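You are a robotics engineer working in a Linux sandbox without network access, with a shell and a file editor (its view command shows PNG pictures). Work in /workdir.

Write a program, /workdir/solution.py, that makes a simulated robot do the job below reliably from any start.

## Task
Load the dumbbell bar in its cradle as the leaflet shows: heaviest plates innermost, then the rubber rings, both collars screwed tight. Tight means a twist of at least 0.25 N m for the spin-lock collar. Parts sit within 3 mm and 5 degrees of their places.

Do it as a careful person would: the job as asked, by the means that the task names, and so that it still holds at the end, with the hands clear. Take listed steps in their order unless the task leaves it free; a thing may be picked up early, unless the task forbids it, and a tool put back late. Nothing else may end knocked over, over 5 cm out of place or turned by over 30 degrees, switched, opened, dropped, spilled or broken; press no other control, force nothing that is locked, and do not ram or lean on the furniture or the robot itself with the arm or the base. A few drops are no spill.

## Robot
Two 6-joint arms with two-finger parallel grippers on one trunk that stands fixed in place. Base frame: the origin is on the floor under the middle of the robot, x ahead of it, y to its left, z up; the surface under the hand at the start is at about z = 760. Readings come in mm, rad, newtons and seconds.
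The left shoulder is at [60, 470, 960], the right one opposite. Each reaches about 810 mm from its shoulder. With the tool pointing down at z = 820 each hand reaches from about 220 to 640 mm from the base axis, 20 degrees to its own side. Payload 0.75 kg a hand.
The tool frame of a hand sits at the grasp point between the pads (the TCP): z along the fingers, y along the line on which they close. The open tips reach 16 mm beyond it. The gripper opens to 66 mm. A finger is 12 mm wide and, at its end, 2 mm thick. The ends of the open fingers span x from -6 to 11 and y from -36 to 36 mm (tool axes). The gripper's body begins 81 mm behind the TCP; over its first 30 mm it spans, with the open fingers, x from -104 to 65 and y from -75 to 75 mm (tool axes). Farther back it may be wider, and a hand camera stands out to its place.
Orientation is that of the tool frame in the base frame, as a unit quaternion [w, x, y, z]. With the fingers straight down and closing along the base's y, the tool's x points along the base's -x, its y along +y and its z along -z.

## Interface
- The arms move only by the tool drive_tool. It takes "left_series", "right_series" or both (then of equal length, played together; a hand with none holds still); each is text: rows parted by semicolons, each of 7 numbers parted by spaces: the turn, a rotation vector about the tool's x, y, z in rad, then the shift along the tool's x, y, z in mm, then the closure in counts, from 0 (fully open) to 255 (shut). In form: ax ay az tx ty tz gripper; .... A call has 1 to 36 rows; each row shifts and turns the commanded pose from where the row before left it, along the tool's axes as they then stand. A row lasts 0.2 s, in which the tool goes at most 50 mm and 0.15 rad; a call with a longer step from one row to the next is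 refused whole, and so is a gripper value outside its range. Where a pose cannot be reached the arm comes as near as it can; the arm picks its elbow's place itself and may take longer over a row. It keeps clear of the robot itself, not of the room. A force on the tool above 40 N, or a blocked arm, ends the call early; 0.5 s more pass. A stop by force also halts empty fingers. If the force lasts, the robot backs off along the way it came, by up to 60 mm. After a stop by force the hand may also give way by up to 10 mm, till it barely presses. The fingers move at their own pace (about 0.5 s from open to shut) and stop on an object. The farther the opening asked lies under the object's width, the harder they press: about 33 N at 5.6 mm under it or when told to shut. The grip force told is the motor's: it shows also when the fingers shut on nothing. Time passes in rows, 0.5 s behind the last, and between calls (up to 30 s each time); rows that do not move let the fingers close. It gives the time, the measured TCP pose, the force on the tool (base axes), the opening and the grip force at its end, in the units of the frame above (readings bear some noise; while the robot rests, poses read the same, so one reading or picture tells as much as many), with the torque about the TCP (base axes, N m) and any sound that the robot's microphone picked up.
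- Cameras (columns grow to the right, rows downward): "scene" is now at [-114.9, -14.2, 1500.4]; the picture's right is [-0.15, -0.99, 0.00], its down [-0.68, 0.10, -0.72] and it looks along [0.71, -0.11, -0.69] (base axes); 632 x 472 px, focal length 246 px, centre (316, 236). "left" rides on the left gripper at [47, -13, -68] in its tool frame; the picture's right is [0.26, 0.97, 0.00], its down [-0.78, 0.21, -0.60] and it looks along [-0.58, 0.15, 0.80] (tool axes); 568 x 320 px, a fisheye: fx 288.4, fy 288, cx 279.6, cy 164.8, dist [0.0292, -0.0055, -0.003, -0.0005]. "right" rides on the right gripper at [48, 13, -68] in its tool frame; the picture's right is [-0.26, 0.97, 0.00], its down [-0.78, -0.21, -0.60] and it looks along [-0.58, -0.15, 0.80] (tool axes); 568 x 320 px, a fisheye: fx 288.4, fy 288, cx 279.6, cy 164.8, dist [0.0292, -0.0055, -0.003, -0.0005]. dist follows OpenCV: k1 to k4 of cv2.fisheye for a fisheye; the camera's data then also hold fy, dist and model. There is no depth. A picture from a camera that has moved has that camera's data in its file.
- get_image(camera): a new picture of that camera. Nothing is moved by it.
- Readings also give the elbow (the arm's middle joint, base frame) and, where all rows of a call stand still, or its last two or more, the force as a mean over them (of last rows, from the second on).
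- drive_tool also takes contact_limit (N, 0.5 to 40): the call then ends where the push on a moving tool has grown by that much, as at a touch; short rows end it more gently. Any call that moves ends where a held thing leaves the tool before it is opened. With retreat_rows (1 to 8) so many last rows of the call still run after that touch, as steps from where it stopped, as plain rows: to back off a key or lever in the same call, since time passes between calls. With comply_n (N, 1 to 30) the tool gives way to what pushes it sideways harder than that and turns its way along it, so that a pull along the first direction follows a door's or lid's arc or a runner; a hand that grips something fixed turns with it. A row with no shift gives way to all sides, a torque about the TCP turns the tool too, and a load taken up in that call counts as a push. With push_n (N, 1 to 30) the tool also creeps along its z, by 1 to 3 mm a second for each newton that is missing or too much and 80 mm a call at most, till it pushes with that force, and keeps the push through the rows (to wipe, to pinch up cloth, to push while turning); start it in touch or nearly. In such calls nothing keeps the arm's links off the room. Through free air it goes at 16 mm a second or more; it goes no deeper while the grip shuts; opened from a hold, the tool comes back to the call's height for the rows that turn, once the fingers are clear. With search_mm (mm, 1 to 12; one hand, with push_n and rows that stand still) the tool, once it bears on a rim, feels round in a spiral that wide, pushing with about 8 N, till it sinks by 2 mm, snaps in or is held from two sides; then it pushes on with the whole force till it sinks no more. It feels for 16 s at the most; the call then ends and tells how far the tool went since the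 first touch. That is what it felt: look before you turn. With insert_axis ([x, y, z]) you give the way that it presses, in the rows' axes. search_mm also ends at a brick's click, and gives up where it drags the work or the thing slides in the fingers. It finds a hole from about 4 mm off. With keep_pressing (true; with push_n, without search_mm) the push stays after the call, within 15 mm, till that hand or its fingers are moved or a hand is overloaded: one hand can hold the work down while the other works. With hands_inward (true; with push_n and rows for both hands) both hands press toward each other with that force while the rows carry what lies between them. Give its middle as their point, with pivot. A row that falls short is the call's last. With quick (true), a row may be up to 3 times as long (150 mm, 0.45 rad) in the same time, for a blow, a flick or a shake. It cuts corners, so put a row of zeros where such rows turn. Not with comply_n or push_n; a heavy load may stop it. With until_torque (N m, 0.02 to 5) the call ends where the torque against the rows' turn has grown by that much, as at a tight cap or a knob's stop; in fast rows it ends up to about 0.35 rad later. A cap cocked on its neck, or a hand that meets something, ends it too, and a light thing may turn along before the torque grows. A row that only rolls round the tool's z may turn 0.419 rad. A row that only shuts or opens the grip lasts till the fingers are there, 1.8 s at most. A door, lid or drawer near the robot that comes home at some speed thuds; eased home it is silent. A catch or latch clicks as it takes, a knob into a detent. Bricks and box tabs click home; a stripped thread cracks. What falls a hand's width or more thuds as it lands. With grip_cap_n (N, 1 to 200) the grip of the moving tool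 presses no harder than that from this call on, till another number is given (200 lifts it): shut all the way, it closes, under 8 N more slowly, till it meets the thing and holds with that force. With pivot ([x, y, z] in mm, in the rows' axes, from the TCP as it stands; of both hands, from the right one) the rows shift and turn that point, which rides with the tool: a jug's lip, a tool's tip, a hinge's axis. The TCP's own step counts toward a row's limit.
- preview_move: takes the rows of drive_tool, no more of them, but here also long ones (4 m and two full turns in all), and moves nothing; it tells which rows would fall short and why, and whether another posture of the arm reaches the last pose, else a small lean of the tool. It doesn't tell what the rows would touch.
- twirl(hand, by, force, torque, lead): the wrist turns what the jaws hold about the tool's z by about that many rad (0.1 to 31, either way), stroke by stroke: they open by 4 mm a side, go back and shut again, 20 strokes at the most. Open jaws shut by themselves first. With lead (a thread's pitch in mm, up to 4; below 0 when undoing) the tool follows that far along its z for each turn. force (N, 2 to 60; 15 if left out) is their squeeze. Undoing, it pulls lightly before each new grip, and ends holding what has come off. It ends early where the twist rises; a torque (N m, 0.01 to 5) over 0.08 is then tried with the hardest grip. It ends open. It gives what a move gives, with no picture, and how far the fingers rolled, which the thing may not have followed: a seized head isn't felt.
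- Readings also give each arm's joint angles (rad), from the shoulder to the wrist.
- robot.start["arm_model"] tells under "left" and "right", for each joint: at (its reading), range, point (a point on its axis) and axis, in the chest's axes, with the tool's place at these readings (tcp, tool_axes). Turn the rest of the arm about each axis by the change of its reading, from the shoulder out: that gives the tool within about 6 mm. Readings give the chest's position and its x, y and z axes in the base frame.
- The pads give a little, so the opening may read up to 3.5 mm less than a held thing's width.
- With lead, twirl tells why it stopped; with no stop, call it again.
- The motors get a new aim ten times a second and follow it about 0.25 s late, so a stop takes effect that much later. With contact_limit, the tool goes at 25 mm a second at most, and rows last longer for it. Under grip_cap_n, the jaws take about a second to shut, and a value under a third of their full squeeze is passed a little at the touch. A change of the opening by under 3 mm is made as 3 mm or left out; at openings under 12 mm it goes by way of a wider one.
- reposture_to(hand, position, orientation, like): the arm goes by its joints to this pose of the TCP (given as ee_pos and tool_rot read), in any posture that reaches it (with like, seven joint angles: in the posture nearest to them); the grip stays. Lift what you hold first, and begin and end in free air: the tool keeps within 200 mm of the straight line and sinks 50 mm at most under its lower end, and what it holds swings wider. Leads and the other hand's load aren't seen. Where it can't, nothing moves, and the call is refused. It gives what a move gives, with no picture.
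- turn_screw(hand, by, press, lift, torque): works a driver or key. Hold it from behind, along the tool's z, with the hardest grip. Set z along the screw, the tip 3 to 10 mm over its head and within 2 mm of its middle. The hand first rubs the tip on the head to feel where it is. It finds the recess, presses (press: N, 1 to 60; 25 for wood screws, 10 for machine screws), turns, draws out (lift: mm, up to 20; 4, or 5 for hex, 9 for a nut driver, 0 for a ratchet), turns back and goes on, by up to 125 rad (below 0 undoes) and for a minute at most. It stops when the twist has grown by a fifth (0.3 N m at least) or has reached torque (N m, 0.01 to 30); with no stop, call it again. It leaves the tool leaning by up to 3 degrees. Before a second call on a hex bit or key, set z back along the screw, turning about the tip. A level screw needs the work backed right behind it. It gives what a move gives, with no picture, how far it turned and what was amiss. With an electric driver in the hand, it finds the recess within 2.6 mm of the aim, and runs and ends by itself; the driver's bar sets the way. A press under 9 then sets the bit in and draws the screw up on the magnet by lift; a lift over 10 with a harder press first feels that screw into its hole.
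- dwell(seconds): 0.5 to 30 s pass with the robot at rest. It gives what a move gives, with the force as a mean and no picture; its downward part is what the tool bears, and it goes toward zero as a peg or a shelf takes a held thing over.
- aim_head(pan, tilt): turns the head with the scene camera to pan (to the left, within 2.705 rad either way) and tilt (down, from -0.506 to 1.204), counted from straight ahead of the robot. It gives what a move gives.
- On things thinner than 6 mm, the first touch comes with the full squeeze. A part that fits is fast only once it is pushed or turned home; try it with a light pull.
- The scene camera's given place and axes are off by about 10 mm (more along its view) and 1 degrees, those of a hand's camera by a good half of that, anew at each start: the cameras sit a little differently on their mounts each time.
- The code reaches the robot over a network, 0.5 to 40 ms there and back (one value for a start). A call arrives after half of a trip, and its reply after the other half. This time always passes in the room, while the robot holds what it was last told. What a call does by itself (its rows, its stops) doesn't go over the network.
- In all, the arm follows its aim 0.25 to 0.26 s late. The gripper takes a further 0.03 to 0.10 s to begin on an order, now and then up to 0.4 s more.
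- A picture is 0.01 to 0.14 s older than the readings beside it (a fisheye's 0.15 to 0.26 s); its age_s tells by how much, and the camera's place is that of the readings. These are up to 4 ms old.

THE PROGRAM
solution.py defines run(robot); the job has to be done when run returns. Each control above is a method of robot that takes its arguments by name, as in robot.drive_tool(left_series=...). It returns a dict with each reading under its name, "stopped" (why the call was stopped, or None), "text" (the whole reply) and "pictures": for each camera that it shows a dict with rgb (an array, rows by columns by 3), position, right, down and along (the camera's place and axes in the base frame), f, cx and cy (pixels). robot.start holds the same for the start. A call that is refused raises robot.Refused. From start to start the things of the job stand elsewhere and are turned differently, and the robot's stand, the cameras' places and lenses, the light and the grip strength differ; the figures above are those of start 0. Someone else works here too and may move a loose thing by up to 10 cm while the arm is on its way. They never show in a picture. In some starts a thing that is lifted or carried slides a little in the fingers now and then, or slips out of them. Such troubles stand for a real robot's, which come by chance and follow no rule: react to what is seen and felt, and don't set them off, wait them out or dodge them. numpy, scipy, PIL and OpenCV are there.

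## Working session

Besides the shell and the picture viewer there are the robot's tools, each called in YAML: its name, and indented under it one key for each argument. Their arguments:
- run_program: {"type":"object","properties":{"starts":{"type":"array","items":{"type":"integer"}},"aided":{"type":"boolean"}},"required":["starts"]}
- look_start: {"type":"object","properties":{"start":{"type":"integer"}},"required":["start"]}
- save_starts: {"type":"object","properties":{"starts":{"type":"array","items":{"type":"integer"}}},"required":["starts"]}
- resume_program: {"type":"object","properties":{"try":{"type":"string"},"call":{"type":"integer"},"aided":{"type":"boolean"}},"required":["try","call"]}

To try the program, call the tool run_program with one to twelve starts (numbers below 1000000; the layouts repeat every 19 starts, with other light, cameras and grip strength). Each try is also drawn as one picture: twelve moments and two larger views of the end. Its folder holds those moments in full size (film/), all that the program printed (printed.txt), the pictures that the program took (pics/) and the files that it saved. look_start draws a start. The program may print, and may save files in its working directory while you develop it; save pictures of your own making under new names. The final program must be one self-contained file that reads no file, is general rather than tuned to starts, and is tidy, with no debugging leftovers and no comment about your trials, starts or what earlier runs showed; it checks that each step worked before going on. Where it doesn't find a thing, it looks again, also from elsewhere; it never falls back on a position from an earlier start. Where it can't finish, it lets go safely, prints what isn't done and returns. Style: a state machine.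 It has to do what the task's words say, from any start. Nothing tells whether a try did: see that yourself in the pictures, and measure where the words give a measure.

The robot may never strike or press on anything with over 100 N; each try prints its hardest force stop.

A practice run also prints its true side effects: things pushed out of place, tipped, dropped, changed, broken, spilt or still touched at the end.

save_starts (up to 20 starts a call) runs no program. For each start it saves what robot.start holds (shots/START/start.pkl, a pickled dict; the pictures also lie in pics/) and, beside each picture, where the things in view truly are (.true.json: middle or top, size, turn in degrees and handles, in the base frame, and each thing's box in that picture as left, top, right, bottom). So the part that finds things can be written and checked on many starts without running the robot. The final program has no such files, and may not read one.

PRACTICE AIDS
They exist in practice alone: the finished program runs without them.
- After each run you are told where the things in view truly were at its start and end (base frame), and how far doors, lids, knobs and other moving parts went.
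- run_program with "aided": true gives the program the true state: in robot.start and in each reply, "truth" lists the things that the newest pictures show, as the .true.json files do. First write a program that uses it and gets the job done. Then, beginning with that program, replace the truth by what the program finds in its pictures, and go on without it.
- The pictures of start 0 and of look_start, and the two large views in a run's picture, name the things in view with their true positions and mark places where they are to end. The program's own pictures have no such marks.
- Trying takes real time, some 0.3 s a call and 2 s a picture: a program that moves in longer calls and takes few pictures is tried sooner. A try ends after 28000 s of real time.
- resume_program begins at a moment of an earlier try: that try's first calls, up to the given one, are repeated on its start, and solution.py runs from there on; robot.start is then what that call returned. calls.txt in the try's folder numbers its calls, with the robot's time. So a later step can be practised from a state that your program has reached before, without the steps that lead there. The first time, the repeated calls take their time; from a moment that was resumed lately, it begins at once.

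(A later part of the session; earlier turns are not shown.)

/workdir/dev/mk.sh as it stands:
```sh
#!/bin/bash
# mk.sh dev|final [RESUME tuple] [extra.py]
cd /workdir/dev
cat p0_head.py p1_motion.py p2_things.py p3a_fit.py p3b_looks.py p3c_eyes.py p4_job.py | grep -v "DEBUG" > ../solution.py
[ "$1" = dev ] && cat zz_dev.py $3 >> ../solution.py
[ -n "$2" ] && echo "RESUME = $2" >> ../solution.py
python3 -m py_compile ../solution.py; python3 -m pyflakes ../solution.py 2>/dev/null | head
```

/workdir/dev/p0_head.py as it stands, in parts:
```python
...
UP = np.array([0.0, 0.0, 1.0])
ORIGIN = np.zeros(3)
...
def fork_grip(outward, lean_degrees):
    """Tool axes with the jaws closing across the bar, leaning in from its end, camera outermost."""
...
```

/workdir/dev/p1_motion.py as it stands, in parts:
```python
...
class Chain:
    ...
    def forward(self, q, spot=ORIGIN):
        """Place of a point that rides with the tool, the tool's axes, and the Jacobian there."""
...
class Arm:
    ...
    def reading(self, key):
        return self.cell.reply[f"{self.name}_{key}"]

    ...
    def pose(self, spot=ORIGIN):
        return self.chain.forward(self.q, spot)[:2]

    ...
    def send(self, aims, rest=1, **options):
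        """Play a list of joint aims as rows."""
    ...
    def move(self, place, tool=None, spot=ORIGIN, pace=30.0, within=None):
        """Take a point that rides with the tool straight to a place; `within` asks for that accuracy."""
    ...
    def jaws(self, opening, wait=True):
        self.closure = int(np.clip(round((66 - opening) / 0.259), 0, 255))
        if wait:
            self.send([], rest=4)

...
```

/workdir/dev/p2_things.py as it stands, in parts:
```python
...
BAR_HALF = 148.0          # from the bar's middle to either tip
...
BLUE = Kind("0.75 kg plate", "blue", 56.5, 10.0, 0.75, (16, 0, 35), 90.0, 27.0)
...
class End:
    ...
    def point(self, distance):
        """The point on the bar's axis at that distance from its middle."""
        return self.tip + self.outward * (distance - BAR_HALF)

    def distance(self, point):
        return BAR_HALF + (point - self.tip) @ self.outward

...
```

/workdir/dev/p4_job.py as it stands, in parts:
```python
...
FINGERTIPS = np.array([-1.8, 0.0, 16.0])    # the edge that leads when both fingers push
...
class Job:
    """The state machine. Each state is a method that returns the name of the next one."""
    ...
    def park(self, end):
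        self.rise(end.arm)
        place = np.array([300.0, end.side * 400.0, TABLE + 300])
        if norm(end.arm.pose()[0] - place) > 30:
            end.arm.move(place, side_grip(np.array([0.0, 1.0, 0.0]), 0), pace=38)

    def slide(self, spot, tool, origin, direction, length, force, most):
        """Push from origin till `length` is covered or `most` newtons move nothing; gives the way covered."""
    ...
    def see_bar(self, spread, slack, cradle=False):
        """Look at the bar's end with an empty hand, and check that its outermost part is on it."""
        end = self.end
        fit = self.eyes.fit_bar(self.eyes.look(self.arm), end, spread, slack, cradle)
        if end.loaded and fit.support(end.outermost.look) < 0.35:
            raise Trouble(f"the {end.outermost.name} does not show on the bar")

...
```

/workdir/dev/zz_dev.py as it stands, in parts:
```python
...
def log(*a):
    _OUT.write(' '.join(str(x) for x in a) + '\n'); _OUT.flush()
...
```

```bash
cd /workdir
sed -n '/== call 166 /,/== call 182 /p' runs/017_start0/out.txt | cut -c1-110 | grep press; cat > dev/ex3.py <<'E'
HEIGHT, OPEN = 14, 50
def _st(job):
    T = job.cell.robot.truth
    return ' '.join(f"{int(t['size'][0])}:{t['centre'][1]:.0f},{t['centre'][2]:.0f},y{t['yaw']:.0f},t{t['tilt']}" for t in T if (t['name'] == 'change plate' and t['centre'][0] > 450) or t['name'] == 'dumbbell bar')
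def _ex(self):
    arm, end = self.arm, self.end
    kind, tool = end.outermost, fork_grip(end.outward, 45)
    arm.jaws(OPEN, wait=False)
    arm.move(end.point(BAR_HALF + 45) + UP * 70, tool, FINGERTIPS)
    arm.move(end.point(BAR_HALF + 25) + UP * 15, tool, FINGERTIPS, pace=20)
    self.see_bar(7.0, 3.0)
    tool = fork_grip(end.axis, 45)
    origin = end.point(end.loaded[kind] + kind.thickness / 2 + 5) + UP * HEIGHT
    arm.move(origin, tool, FINGERTIPS, pace=10, within=2)
    self.slide(FINGERTIPS, tool, origin, -end.outward, 5 + end.slack - 4, 1.5, 4)
    log(_st(self))
    step = np.linalg.lstsq(arm.chain.forward(arm.q, FINGERTIPS)[2], np.r_[-end.outward, ORIGIN], rcond=None)[0]
    for i in range(26):
        arm.send([arm.aim + step * 0.7], rest=0)
        log(i, f'{end.distance(arm.pose(FINGERTIPS)[0]):.1f}', arm.reading('ft_force'), _st(self))
Job.ex = _ex
Job.recover = lambda self: None
E
dev/mk.sh dev "('017_start0',234,'ex')" ex3.py
```

```text
      press #171 f=1.5 d=122.5 miss=[ 0.3 -0.8 -0.5] | part [524, 138, 849] y-178 t90 bar [524, 20, 850] y-90 
      press #172 f=1.5 d=119.3 miss=[ 2.   2.4 -0. ] | part [524, 135, 849] y18 t90 bar [524, 20, 850] y-90 t0
      press #173 f=1.5 d=116.7 miss=[2.2 2.3 0.3] | part [524, 132, 849] y11 t90 bar [524, 20, 850] y-90 t0 cr
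      press #174 f=1.5 d=115.8 miss=[2.8 2.9 0.6] | part [524, 131, 849] y12 t90 bar [524, 20, 850] y-90 t0 cr
      press #175 f=2.5 d=113.7 miss=[-0.5 -0.7 -1.8] | part [524, 129, 849] y10 t90 bar [524, 20, 850] y-90 t0
      press #176 f=2.5 d=109.0 miss=[-0.2 -1.7  0.2] | part [524, 124, 849] y6 t90 bar [524, 20, 850] y-90 t0 
      press #177 f=2.5 d=100.7 miss=[-1.3 -1.3  0.3] | part [524, 116, 849] y4 t90 bar [524, 20, 850] y-90 t0 
      press #178 f=2.5 d=96.4 miss=[ 0.  -1.4  0.6] | part [524, 112, 849] y5 t90 bar [524, 20, 850] y-90 t0 c
      press #179 f=2.5 d=96.0 miss=[ 1.1  0.2 -0. ] | part [524, 112, 849] y1 t90 bar [524, 20, 850] y-90 t0 c
```

resume_program:
  try: "017_start0"
  call: 234
  aided: true

```text
start 0: the program ran to its end; ended at 315 s after 17 calls; force stops 1, the hardest at 40 N; side effects: db blue right is still touched; picture: runs/022_start0/film.png
truly, at the start (base frame, mm): change plate middle [348.0, 327.0, 815.0], turned 88.0 degrees; change plate middle [348.0, 235.0, 833.0], turned 87.0 degrees; rubber ring middle [349.0, 189.0, 794.0], turned 88.0 degrees; change plate middle [349.0, 143.0, 803.0], turned 88.0 degrees; change plate middle [349.0, 97.0, 825.0], turned 87.0 degrees; change plate middle [355.0, -65.0, 825.0], turned 172.0 degrees; rubber ring middle [355.0, -111.0, 794.0], turned 172.0 degrees; change plate middle [355.0, -157.0, 803.0], turned 172.0 degrees; change plate middle [355.0, -203.0, 833.0], turned 170.0 degrees; change plate middle [355.0, -295.0, 815.0], turned 172.0 degrees; spin-lock collar middle [348.0, 281.0, 796.0], turned -89.0 degrees; spin-lock collar middle [355.0, -249.0, 796.0], turned -91.0 degrees; plate holder middle [358.0, -180.0, 797.0], turned -90.0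 degrees; dumbbell bar middle [525.0, 20.0, 850.0], turned -90.0 degrees; plate holder middle [352.0, 212.0, 797.0], turned -90.0 degrees; loading cradle middle [525.0, 20.0, 812.0], turned -90.0 degrees
truly, at the end (base frame, mm): change plate middle [348.0, 327.0, 816.0], turned 127.0 degrees; change plate middle [526.0, 100.0, 849.0], turned -1.0 degrees; rubber ring middle [349.0, 189.0, 794.0], turned -110.0 degrees; change plate middle [349.0, 143.0, 804.0], turned 157.0 degrees; change plate middle [527.0, 110.0, 849.0], turned -1.0 degrees; change plate middle [523.0, -73.0, 849.0], turned 180.0 degrees; rubber ring middle [355.0, -111.0, 794.0], turned -65.0 degrees; change plate middle [355.0, -157.0, 804.0], turned 32.0 degrees; change plate middle [523.0, -62.0, 849.0], turned -1.0 degrees; change plate middle [355.0, -295.0, 816.0], turned 155.0 degrees; spin-lock collar middle [348.0, 281.0, 796.0], turned -89.0 degrees; spin-lock collar middle [355.0, -249.0, 796.0], turned -91.0 degrees; dumbbell bar middle [525.0, 19.0, 850.0], turned -91.0 degrees; loading cradle middle [524.0, 20.0, 812.0], turned -91.0 degrees; plate holder middle [358.0, -180.0, 797.0], turned -90.0 degrees; dumbbell leaflet middle [788.0, -64.0, 893.0], turned -89.0 degrees
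truly, parts that move: table box left latch turns from 0 (shut) to 150 (open) degrees: 148 at the start, 148 to 148 on the way, 148 at the end
Trouble in ex: the right arm was stopped: stopped in row 1 (right hand): the force on the tool passed its limit at 40 N (the readings are from after the stop); the commanded pose is now the measured one
```

```bash
cd /workdir && grep -v "   press\|held" runs/022*/out.txt | cut -c1-150 | awk 'NR>2 && (NR%2==0 || /!!/)'
```

```text
0 97.3 [-9.2, -7.4, 2.0] 128:102,849,y179,t90 113:112,849,y0,t90 113:-72,849,y-2,t90 128:-60,849,y0,t90 296:20,850,y-90,t0
2 95.5 [-7.3, -6.3, 1.5] 128:102,849,y179,t90 113:112,849,y0,t90 113:-70,849,y-1,t90 128:-60,849,y0,t90 296:20,850,y-90,t0
!! stopped 251 stopped in row 1 (right hand): the force on the tool passed its limit at 40 N (the readings are from after the stop); the commanded pos
!! TROUBLE the right arm was stopped: stopped in row 1 (right hand): the force on the tool passed its limit at 40 N (the readings are from after the s
== call 251 t=315 real=22 recover right 0.75 kg plate
```

```bash
cd /workdir && python3 - <<'E'
s=open('dev/ex3.py').read()
s=s.replace('HEIGHT, OPEN = 14, 50','HEIGHT, OPEN = 4, 50').replace("5 + end.slack - 4, 1.5, 4)","5 + end.slack - 8, 1.5, 4)")
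s=s.replace("    for i in range(26):\n        arm.send([arm.aim + step * 0.7], rest=0)","    for i in range(10):\n        arm.send([arm.aim + step * (22 if i == 0 else 0.5 if i < 6 else -6)], rest=0)")
open('dev/ex5.py','w').write(s)
E
dev/mk.sh dev "('017_start0',234,'ex')" ex5.py
```

```text
(no output)
```

resume_program:
  try: "017_start0"
  call: 234
  aided: true

```text
start 0: the program ran to its end; ended at 318 s after 21 calls; force stops 0; side effects: db bar is still touched; db blue right is still touched; picture: runs/023_start0/film.png
truly, at the start (base frame, mm): change plate middle [348.0, 327.0, 815.0], turned 88.0 degrees; change plate middle [348.0, 235.0, 833.0], turned 87.0 degrees; rubber ring middle [349.0, 189.0, 794.0], turned 88.0 degrees; change plate middle [349.0, 143.0, 803.0], turned 88.0 degrees; change plate middle [349.0, 97.0, 825.0], turned 87.0 degrees; change plate middle [355.0, -65.0, 825.0], turned 172.0 degrees; rubber ring middle [355.0, -111.0, 794.0], turned 172.0 degrees; change plate middle [355.0, -157.0, 803.0], turned 172.0 degrees; change plate middle [355.0, -203.0, 833.0], turned 170.0 degrees; change plate middle [355.0, -295.0, 815.0], turned 172.0 degrees; spin-lock collar middle [348.0, 281.0, 796.0], turned -89.0 degrees; spin-lock collar middle [355.0, -249.0, 796.0], turned -91.0 degrees; plate holder middle [358.0, -180.0, 797.0], turned -90.0 degrees; dumbbell bar middle [525.0, 20.0, 850.0], turned -90.0 degrees; plate holder middle [352.0, 212.0, 797.0], turned -90.0 degrees; loading cradle middle [525.0, 20.0, 812.0], turned -90.0 degrees
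truly, at the end (base frame, mm): change plate middle [348.0, 327.0, 816.0], turned 127.0 degrees; change plate middle [525.0, 101.0, 849.0], turned 9.0 degrees; rubber ring middle [349.0, 189.0, 794.0], turned -110.0 degrees; change plate middle [349.0, 143.0, 804.0], turned 157.0 degrees; change plate middle [525.0, 113.0, 849.0], turned 9.0 degrees; change plate middle [525.0, -72.0, 849.0], turned 0.0 degrees; rubber ring middle [355.0, -111.0, 794.0], turned -65.0 degrees; change plate middle [355.0, -157.0, 804.0], turned 32.0 degrees; change plate middle [525.0, -62.0, 849.0], turned 0.0 degrees; change plate middle [355.0, -295.0, 816.0], turned 155.0 degrees; spin-lock collar middle [348.0, 281.0, 796.0], turned -89.0 degrees; spin-lock collar middle [355.0, -249.0, 796.0], turned -91.0 degrees; dumbbell bar middle [525.0, 18.0, 850.0], turned -90.0 degrees; loading cradle middle [525.0, 18.0, 812.0], turned -90.0 degrees; plate holder middle [358.0, -180.0, 797.0], turned -90.0 degrees; dumbbell leaflet middle [788.0, -64.0, 893.0], turned -89.0 degrees
truly, parts that move: table box left latch turns from 0 (shut) to 150 (open) degrees: 148 at the start, 148 to 148 on the way, 148 at the end
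```

```bash
cd /workdir && grep -v "   press\|held" runs/023*/out.txt | cut -c1-150 | awk 'NR>2'
```

```text
128:102,849,y179,t90 113:112,849,y0,t90 113:-77,849,y176,t90 128:-60,849,y0,t90 296:20,850,y-90,t0
0 102.3 [-22.3, -15.7, 15.8] 128:102,850,y-179,t90 113:112,850,y0,t90 113:-76,858,y-55,t83 128:-63,857,y-31,t85 296:20,853,y-90,t11
1 97.2 [-6.0, -12.1, 1.2] 128:101,849,y8,t90 113:113,849,y11,t91 113:-72,849,y0,t90 128:-62,849,y0,t90 296:18,850,y-90,t22
2 97.1 [-8.8, -13.7, 0.7] 128:101,849,y8,t90 113:113,849,y11,t91 113:-72,849,y0,t90 128:-62,849,y0,t90 296:18,850,y-90,t22
3 97.2 [-7.3, -12.8, 1.5] 128:101,849,y9,t90 113:113,849,y10,t91 113:-72,849,y0,t90 128:-62,849,y0,t90 296:18,850,y-90,t22
4 97.1 [-7.3, -12.7, 0.7] 128:101,849,y9,t90 113:113,849,y10,t91 113:-72,849,y0,t90 128:-62,849,y0,t90 296:18,850,y-90,t22
5 97.1 [-9.5, -14.3, 2.3] 128:101,849,y9,t90 113:113,849,y10,t91 113:-72,849,y0,t90 128:-62,849,y0,t90 296:18,850,y-90,t22
6 97.1 [5.9, -5.1, 1.1] 128:101,849,y9,t90 113:113,849,y10,t91 113:-72,849,y0,t90 128:-62,849,y0,t90 296:18,850,y-90,t22
7 97.4 [8.8, -0.8, -2.1] 128:101,849,y9,t90 113:113,849,y10,t91 113:-72,849,y0,t90 128:-62,849,y0,t90 296:18,850,y-90,t22
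8 97.3 [10.2, 2.7, -3.4] 128:101,849,y9,t90 113:113,849,y9,t91 113:-72,849,y0,t90 128:-62,849,y0,t90 296:18,850,y-90,t22
9 97.3 [11.3, 4.5, -3.5] 128:101,849,y9,t91 113:113,849,y9,t91 113:-72,849,y0,t90 128:-62,849,y0,t90 296:18,850,y-90,t22
== end call 255 real=51
```

```bash
cd /workdir && sed -i 's/^HEIGHT, OPEN = 14, 50/HEIGHT, OPEN = 4, 50/' dev/ex3.py && cat > dev/ex6.py <<'E'
PLAY = 6.0
_push = Job.push
def _p(self):
    if self.end.side < 0 and self.end.outermost is BLUE:
        _ex(self)
        self.arm.move(self.end.point(BAR_HALF + 45) + UP * 70, None, FINGERTIPS)
        self.park(self.end)
        self.end = self.ends[0]
        log('LEFT')
        _ex(self)
        return None
    return _push(self)
Job.push = _p
E
dev/mk.sh dev "('017_start0',166)" "ex3.py ex6.py"
```

```text
(no output)
```

resume_program:
  try: "017_start0"
  call: 166
  aided: true

```text
start 0: the program ran to its end; ended at 360 s after 133 calls; force stops 0; side effects: db blue left is still touched; picture: runs/024_start0/film.png
truly, at the start (base frame, mm): change plate middle [348.0, 327.0, 815.0], turned 88.0 degrees; change plate middle [348.0, 235.0, 833.0], turned 87.0 degrees; rubber ring middle [349.0, 189.0, 794.0], turned 88.0 degrees; change plate middle [349.0, 143.0, 803.0], turned 88.0 degrees; change plate middle [349.0, 97.0, 825.0], turned 87.0 degrees; change plate middle [355.0, -65.0, 825.0], turned 172.0 degrees; rubber ring middle [355.0, -111.0, 794.0], turned 172.0 degrees; change plate middle [355.0, -157.0, 803.0], turned 172.0 degrees; change plate middle [355.0, -203.0, 833.0], turned 170.0 degrees; change plate middle [355.0, -295.0, 815.0], turned 172.0 degrees; spin-lock collar middle [348.0, 281.0, 796.0], turned -89.0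 degrees; spin-lock collar middle [355.0, -249.0, 796.0], turned -91.0 degrees; plate holder middle [358.0, -180.0, 797.0], turned -90.0 degrees; dumbbell bar middle [525.0, 20.0, 850.0], turned -90.0 degrees; plate holder middle [352.0, 212.0, 797.0], turned -90.0 degrees; loading cradle middle [525.0, 20.0, 812.0], turned -90.0 degrees
truly, at the end (base frame, mm): change plate middle [348.0, 327.0, 816.0], turned 127.0 degrees; change plate middle [526.0, 100.0, 849.0], turned 41.0 degrees; rubber ring middle [349.0, 189.0, 794.0], turned -110.0 degrees; change plate middle [349.0, 143.0, 804.0], turned 157.0 degrees; change plate middle [526.0, 110.0, 849.0], turned 31.0 degrees; change plate middle [526.0, -71.0, 849.0], turned 180.0 degrees; rubber ring middle [355.0, -111.0, 794.0], turned -140.0 degrees; change plate middle [355.0, -157.0, 804.0], turned -175.0 degrees; change plate middle [526.0, -61.0, 849.0], turned 180.0 degrees; change plate middle [355.0, -295.0, 816.0], turned -29.0 degrees; spin-lock collar middle [348.0, 281.0, 796.0], turned -89.0 degrees; spin-lock collar middle [355.0, -249.0, 796.0], turned -92.0 degrees; dumbbell bar middle [526.0, 19.0, 850.0], turned -90.0 degrees; loading cradle middle [525.0, 20.0, 812.0], turned -90.0 degrees; plate holder middle [352.0, 212.0, 797.0], turned -90.0 degrees; dumbbell leaflet middle [788.0, -64.0, 893.0], turned -89.0 degrees
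truly, parts that move: table box left latch turns from 0 (shut) to 150 (open) degrees: 148 at the start, 148 to 148 on the way, 148 at the end
```

```bash
cd /workdir && grep -E "^[0-9]|!!|LEFT" runs/024*/out.txt | cut -c1-150 | awk '(NR%3==0 || /!!|LEFT/)'
```

```text
1 98.7 [-8.5, -7.1, 1.7] 128:102,849,y-172,t90 113:115,849,y7,t90 113:-73,849,y173,t90 128:-61,849,y-5,t90 296:20,850,y-90,t0
4 96.8 [-9.1, -6.8, 1.9] 128:102,849,y-172,t90 113:115,849,y7,t90 113:-72,849,y174,t90 128:-61,849,y-4,t90 296:20,850,y-90,t0
7 96.4 [-9.5, -7.4, 1.1] 128:102,849,y-172,t90 113:116,849,y7,t90 113:-71,849,y177,t90 128:-61,849,y0,t90 296:20,850,y-90,t0
10 96.2 [-10.6, -8.9, 1.0] 128:106,849,y-177,t90 113:117,849,y-176,t90 113:-71,849,y179,t90 128:-61,849,y179,t90 296:19,850,y-90,t17
13 96.1 [-8.5, -10.9, 1.8] 128:106,849,y-177,t90 113:118,849,y-176,t90 113:-71,849,y179,t90 128:-61,849,y179,t90 296:19,850,y-90,t18
16 96.1 [-9.6, -11.2, 1.2] 128:106,849,y-177,t90 113:118,849,y-175,t90 113:-71,849,y179,t90 128:-61,849,y179,t90 296:19,850,y-90,t18
19 95.8 [-8.3, -10.5, 1.7] 128:106,849,y-177,t90 113:118,849,y-175,t90 113:-71,849,y179,t90 128:-61,849,y180,t90 296:19,850,y-90,t19
22 95.8 [-8.9, -12.4, 0.7] 128:106,849,y-177,t90 113:118,849,y-175,t90 113:-71,849,y179,t90 128:-61,849,y180,t90 296:19,850,y-90,t19
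25 95.8 [-10.7, -13.0, 1.7] 128:106,849,y-177,t90 113:118,849,y-175,t90 113:-71,849,y179,t90 128:-61,849,y180,t90 296:19,850,y-90,t19
LEFT
0 101.4 [-5.6, 7.4, 0.6] 128:106,849,y172,t90 113:116,849,y169,t90 113:-71,849,y180,t90 128:-61,849,y180,t90 296:19,850,y-90,t20
3 101.4 [-6.3, 7.9, 2.0] 128:106,849,y170,t90 113:116,849,y166,t90 113:-71,849,y180,t90 128:-61,849,y180,t90 296:19,850,y-90,t20
6 100.7 [-9.3, 10.3, 0.7] 128:105,849,y164,t90 113:115,849,y158,t90 113:-71,849,y180,t90 128:-61,849,y180,t90 296:19,850,y-90,t20
9 100.1 [-8.6, 10.0, 0.7] 128:105,849,y157,t90 113:115,849,y150,t90 113:-71,849,y180,t90 128:-61,849,y180,t90 296:19,850,y-90,t20
12 98.5 [-8.4, 10.3, 1.3] 128:103,849,y149,t90 113:113,849,y141,t90 113:-71,849,y180,t90 128:-61,849,y180,t90 296:19,850,y-90,t21
15 96.6 [-8.0, 9.9, 1.5] 128:101,849,y137,t90 113:111,849,y122,t90 113:-71,849,y180,t90 128:-61,849,y180,t90 296:19,850,y-90,t21
18 95.0 [-8.6, 11.1, 2.7] 128:100,849,y119,t90 113:110,849,y92,t90 113:-71,849,y180,t90 128:-61,849,y180,t90 296:19,850,y-90,t21
21 95.0 [-8.7, 11.1, 1.1] 128:100,849,y83,t90 113:110,849,y57,t90 113:-71,849,y180,t90 128:-61,849,y180,t90 296:19,850,y-90,t21
24 95.1 [-8.4, 12.2, 1.7] 128:100,849,y50,t90 113:110,849,y36,t90 113:-71,849,y180,t90 128:-61,849,y180,t90 296:19,850,y-90,t22
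```

```bash
cd /workdir; ls; ls dev; wc -l dev/p*.py
```

```text
__pycache__
dev
layouts.txt
pics
runs
shots
solution.py
start0
view
data.py
ex1.py
ex2.py
ex3.py
ex4.py
ex5.py
ex6.py
fing.pkl
hist.py
jl.py
jolt.py
lag.py
lg.py
mk.sh
old
old3
out.txt
p0_head.py
p1_motion.py
p2_things.py
p3a_fit.py
p3b_looks.py
p3c_eyes.py
p4_job.py
sheet.py
t3_truth.py
tl.py
tr.sh
vz.py
x1.py
x10.py
x11.py
x12.py
x13.py
x14.py
x2.py
x3.py
x4.py
x5.py
x6.py
x7.py
x8.py
x9.py
zz_dev.py
   64 dev/p0_head.py
  190 dev/p1_motion.py
  120 dev/p2_things.py
  242 dev/p3a_fit.py
  110 dev/p3b_looks.py
  141 dev/p3c_eyes.py
  405 dev/p4_job.py
 1272 total
```

```bash
cd /workdir; cat dev/p0_head.py dev/p1_motion.py
```

```text
"""Load a spin-lock dumbbell bar: plates by weight, rubber rings, then both collars screwed tight.

Lengths are in mm, angles in rad unless a name says degrees, forces in N.
"""
from dataclasses import dataclass, field

import cv2
import numpy as np
from scipy.ndimage import correlate1d, gaussian_filter1d, maximum_filter1d
from scipy.spatial.transform import Rotation

UP = np.array([0.0, 0.0, 1.0])
ORIGIN = np.zeros(3)


class Trouble(Exception):
    """A step did not work out."""


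# ---------------------------------------------------------------- geometry

def norm(v):
    return float(np.linalg.norm(v))


def unit(v):
    return np.asarray(v, float) / norm(v)


def across(v, axis):
    """The part of v that is square to a unit axis."""
    return v - axis * (v @ axis)


def rotation(vector):
    return cv2.Rodrigues(np.asarray(vector, float))[0]


def rotation_vector(matrix):
    return Rotation.from_matrix(matrix).as_rotvec()


def turn_onto(a, b):
    """The smallest rotation that takes direction a onto direction b."""
    axis = np.cross(a, b)
    return rotation(axis * np.arctan2(norm(axis), a @ b) / max(norm(axis), 1e-12))


def side_grip(axis, pitch_degrees):
    """Tool axes with the jaws closing along `axis` and the fingers pitched forward from straight down."""
    pitch = np.radians(pitch_degrees)
    ahead = unit(np.cross(axis, UP))
    z = ahead * np.sin(pitch) + np.cross(axis, ahead) * np.cos(pitch)
    return np.column_stack([np.cross(axis, z), axis, z])


def fork_grip(outward, lean_degrees):
    """Tool axes with the jaws closing across the bar, leaning in from its end, camera outermost."""
    lean = np.radians(lean_degrees)
    up = unit(across(UP, outward))
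    z = -outward * np.sin(lean) - up * np.cos(lean)
    x = outward * np.cos(lean) - up * np.sin(lean)
    return np.column_stack([x, np.cross(z, x), z])


# ---------------------------------------------------------------- arms

class Chain:
    """Kinematics of one arm, from the model that the robot gives."""

    def __init__(self, model, chest):
        self.live = [i for i, axis in enumerate(model["axis"]) if norm(axis) > 0.5]
        self.zero = np.array(model["at"])[self.live]
        self.range = np.array(model["range"])[self.live]
        self.points = np.array(model["point"])[self.live] + chest
        self.axes = np.array([unit(model["axis"][i]) for i in self.live])
        self.tcp = np.array(model["tcp"]) + chest
        self.tool = Rotation.from_matrix(np.array(model["tool_axes"]).T).as_matrix()

    def forward(self, q, spot=ORIGIN):
        """Place of a point that rides with the tool, the tool's axes, and the Jacobian there."""
        turn, shift, axes, points = np.eye(3), ORIGIN, [], []
        for axis, point, angle in zip(self.axes, self.points, q - self.zero):
            axes.append(turn @ axis)
            points.append(turn @ point + shift)
            turn = turn @ rotation(axis * angle)
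            shift = points[-1] - turn @ point
        tool = turn @ self.tool
        place = turn @ self.tcp + shift + tool @ spot
        axes = np.array(axes)
        return place, tool, np.vstack([np.cross(axes, place - np.array(points)).T, axes.T])

    def inverse(self, place, tool, q, spot=ORIGIN, shoulder=None):
        """Joints near q for that pose, or None. With the shoulder held, the tool's axes give way."""
        q = np.array(q, float)
        weights = np.repeat([1.0, 200.0 if shoulder is None else 20.0], 3) / 200
        if shoulder is not None:
            q[1] = shoulder
        for _ in range(60):
            at, axes, jacobian = self.forward(q, spot)
            error = np.r_[place - at, rotation_vector(tool @ axes.T)] * weights
            jacobian = jacobian * weights[:, None]
            if shoulder is not None:
                jacobian[:, 1] = 0
            step = np.linalg.solve(jacobian.T @ jacobian + 1e-5 * np.eye(6), jacobian.T @ error)
            if np.abs(step).max() < 2e-5:
                break
            q = np.clip(q + step * min(1, 0.3 / np.abs(step).max()), *self.range.T)
        return q if norm(error if shoulder is None else error[:3]) < 0.005 else None


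class Arm:
    """One arm. Its joints are soft and stick, so each is aimed past its goal by what it will lag."""

    STIFFNESS = np.array([60.0, 200.0, 230.0, 50.0, 100.0, 9.5])     # N m / rad
    FRICTION = np.array([2.0, 13.0, 8.0, 3.0, 3.0, 5.0]) / 1000      # lag that friction causes
    LIFT_LIMIT = 4.0                                                 # N m of load that the shoulder can raise

    def __init__(self, cell, name):
        self.cell, self.name = cell, name
        self.chain = Chain(cell.reply["arm_model"][name], np.array(cell.reply["chest position"]))
        self.aim = self.q
        self.bias, self.friction, self.way = np.zeros(6), self.FRICTION.copy(), np.zeros(6)
        self.spread = np.array([np.diag([0.01, 0.3 * lag]) ** 2 for lag in self.FRICTION])
        self.closure = 0
        self.weight, self.spot = 0.0, ORIGIN

    def reading(self, key):
        return self.cell.reply[f"{self.name}_{key}"]

    @property
    def q(self):
        """Joint angles, refined by the more finely given place of the tool."""
        q = np.array(self.reading("joint angles"))[self.chain.live]
        place, _, jacobian = self.chain.forward(q)
        linear = jacobian[:3]
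        return q + linear.T @ np.linalg.solve(linear @ linear.T + 4e3 * np.eye(3), self.reading("ee_pos") - place)

    @property
    def width(self):
        return self.reading("grip_width")

    def pose(self, spot=ORIGIN):
        return self.chain.forward(self.q, spot)[:2]

    def flex(self, q, force, spot):
        """How far the aim has to lead the joints for the tool to exert that force."""
        return self.chain.forward(q, spot)[2][:3].T @ force / 1000 / self.STIFFNESS

    def lead(self, q, way):
        return self.bias + self.flex(q, self.weight * UP, self.spot) + self.friction * way

    def send(self, aims, rest=1, **options):
        """Play a list of joint aims as rows."""
        rows, (place, tool, _) = [], self.chain.forward(self.aim)
        for aim in aims:
            end, end_tool, _ = self.chain.forward(aim)
            count = int(max(norm(end - place) / 40, np.abs(aim - self.aim).max() / 0.2,
                            norm(rotation_vector(tool.T @ end_tool)) / 0.13)) + 1
            for q in np.linspace(self.aim, aim, count + 1)[1:]:
                end, end_tool, _ = self.chain.forward(q)
                rows.append(np.r_[rotation_vector(tool.T @ end_tool), tool.T @ (end - place)])
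                place, tool = end, end_tool
            self.aim = aim
        rows += [np.zeros(6)] * rest
        lines = [" ".join(f"{v:.6f}" for v in row) + f" {self.closure}" for row in rows]
        for first in range(0, len(lines), 36):
            series = {f"{self.name}_series": "; ".join(lines[first:first + 36])}
            reply = self.cell.call("drive_tool", **series, **options)
            if reply["stopped"] or "commanded pose is now" in reply["text"] or "out of reach" in reply["text"]:
                self.aim, self.way = self.q, np.zeros(6)
                raise Trouble(f"the {self.name} arm was stopped: {reply['stopped'] or 'out of reach'}")

    def solve(self, place, tool, q, spot=ORIGIN):
        """Joints for a pose, without asking the shoulder to raise more than it can."""
        goal = self.chain.inverse(place, tool, q, spot)
        reach = norm((place - self.chain.points[0])[:2])
        if goal is not None and goal[1] < q[1] and self.weight * reach / 1000 > self.LIFT_LIMIT:
            goal = self.chain.inverse(place, tool, q, spot, shoulder=q[1])
        if goal is None:
            raise Trouble(f"the {self.name} arm cannot reach {np.round(place)}")
        return goal

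    def follow(self, path):
        """Move through joint goals in free air, and learn the joints' lag from where they come to rest."""
        start = last = self.q
        aims = []
        for q in path:
            self.way = np.where(np.abs(q - last) > 7e-4, np.sign(q - last), self.way)
            aims.append(q + self.lead(q, self.way))
            last = q
        self.send(aims)
        now = self.q
        surprise = self.aim - now - self.lead(now, self.way)
        for joint in np.flatnonzero((np.abs(now - start) > 1e-3) | (np.abs(last - start) > 1e-3)):
            spread, blend = self.spread[joint], np.array([1.0, self.way[joint]])
            spread += np.diag([2e-3 + 0.01 * min(np.abs(last - start).max(), 0.6), 6e-4]) ** 2
            gain = spread @ blend / (blend @ spread @ blend + 2.5e-3 ** 2)
            spread -= np.outer(gain, blend @ spread)
            self.bias[joint] += gain[0] * surprise[joint]
            self.friction[joint] = max(self.friction[joint] + gain[1] * surprise[joint], 1e-3)

    def move(self, place, tool=None, spot=ORIGIN, pace=30.0, within=None):
        """Take a point that rides with the tool straight to a place; `within` asks for that accuracy."""
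        q = self.q
        start, axes, _ = self.chain.forward(q, spot)
        tool = axes if tool is None else tool
        twist = rotation_vector(tool @ axes.T)
        count = int(max(norm(place - start) / pace, norm(twist) / 0.11)) + 1
        path = []
        for share in np.linspace(0, 1, count + 1)[1:]:
            q = self.solve(start + share * (place - start), rotation(share * twist) @ axes, q, spot)
            path.append(q)
        self.follow(path)
        for _ in range(4 if within else 0):
            if norm(self.pose(spot)[0] - place) < within:
                break
            self.follow([self.solve(place, tool, self.q, spot)])

    def shift(self, step, **options):
        self.move(self.pose()[0] + step, **options)

    def press(self, place, tool, spot, force):
        """Aim at a pose that lies at or near a touch, and add a force there."""
        q = self.solve(place, tool, self.q, spot)
        onward = np.linalg.lstsq(self.chain.forward(q, spot)[2], np.r_[unit(force), ORIGIN], rcond=None)[0]
        self.way = np.clip((q - self.q + 2 * onward) / 1.5e-3, -1, 1)
        self.send([q + self.lead(q, self.way) + self.flex(q, force, spot)], rest=0)

    def roll(self, q, angle, force):
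        """Roll the tool about its z from the joints q while pushing; gives the twist that it then exerts."""
        _, tool, jacobian = self.chain.forward(q)
        self.way = np.r_[np.zeros(5), np.sign(jacobian[3:, 5] @ tool[:, 2])]
        self.send([q + self.way * angle + self.lead(q, self.way) + self.flex(q, force, ORIGIN)], rest=0)
        return -tool[:, 2] @ self.reading("moment")

    def relax(self):
        """Aim where the arm is, so that it presses on nothing."""
        q = self.q
        self.way = np.zeros(6)
        self.send([q + self.lead(q, self.way)])

    def jaws(self, opening, wait=True):
        self.closure = int(np.clip(round((66 - opening) / 0.259), 0, 255))
        if wait:
            self.send([], rest=4)

    def anchor(self):
        """Make the robot's commanded pose and the aim kept here the same."""
        self.aim = self.q
        place, tool, _ = self.chain.forward(self.aim)
        self.cell.call("reposture_to", hand=self.name, position=place.tolist(),
                       orientation=np.roll(Rotation.from_matrix(tool).as_quat(), 1).tolist())
```

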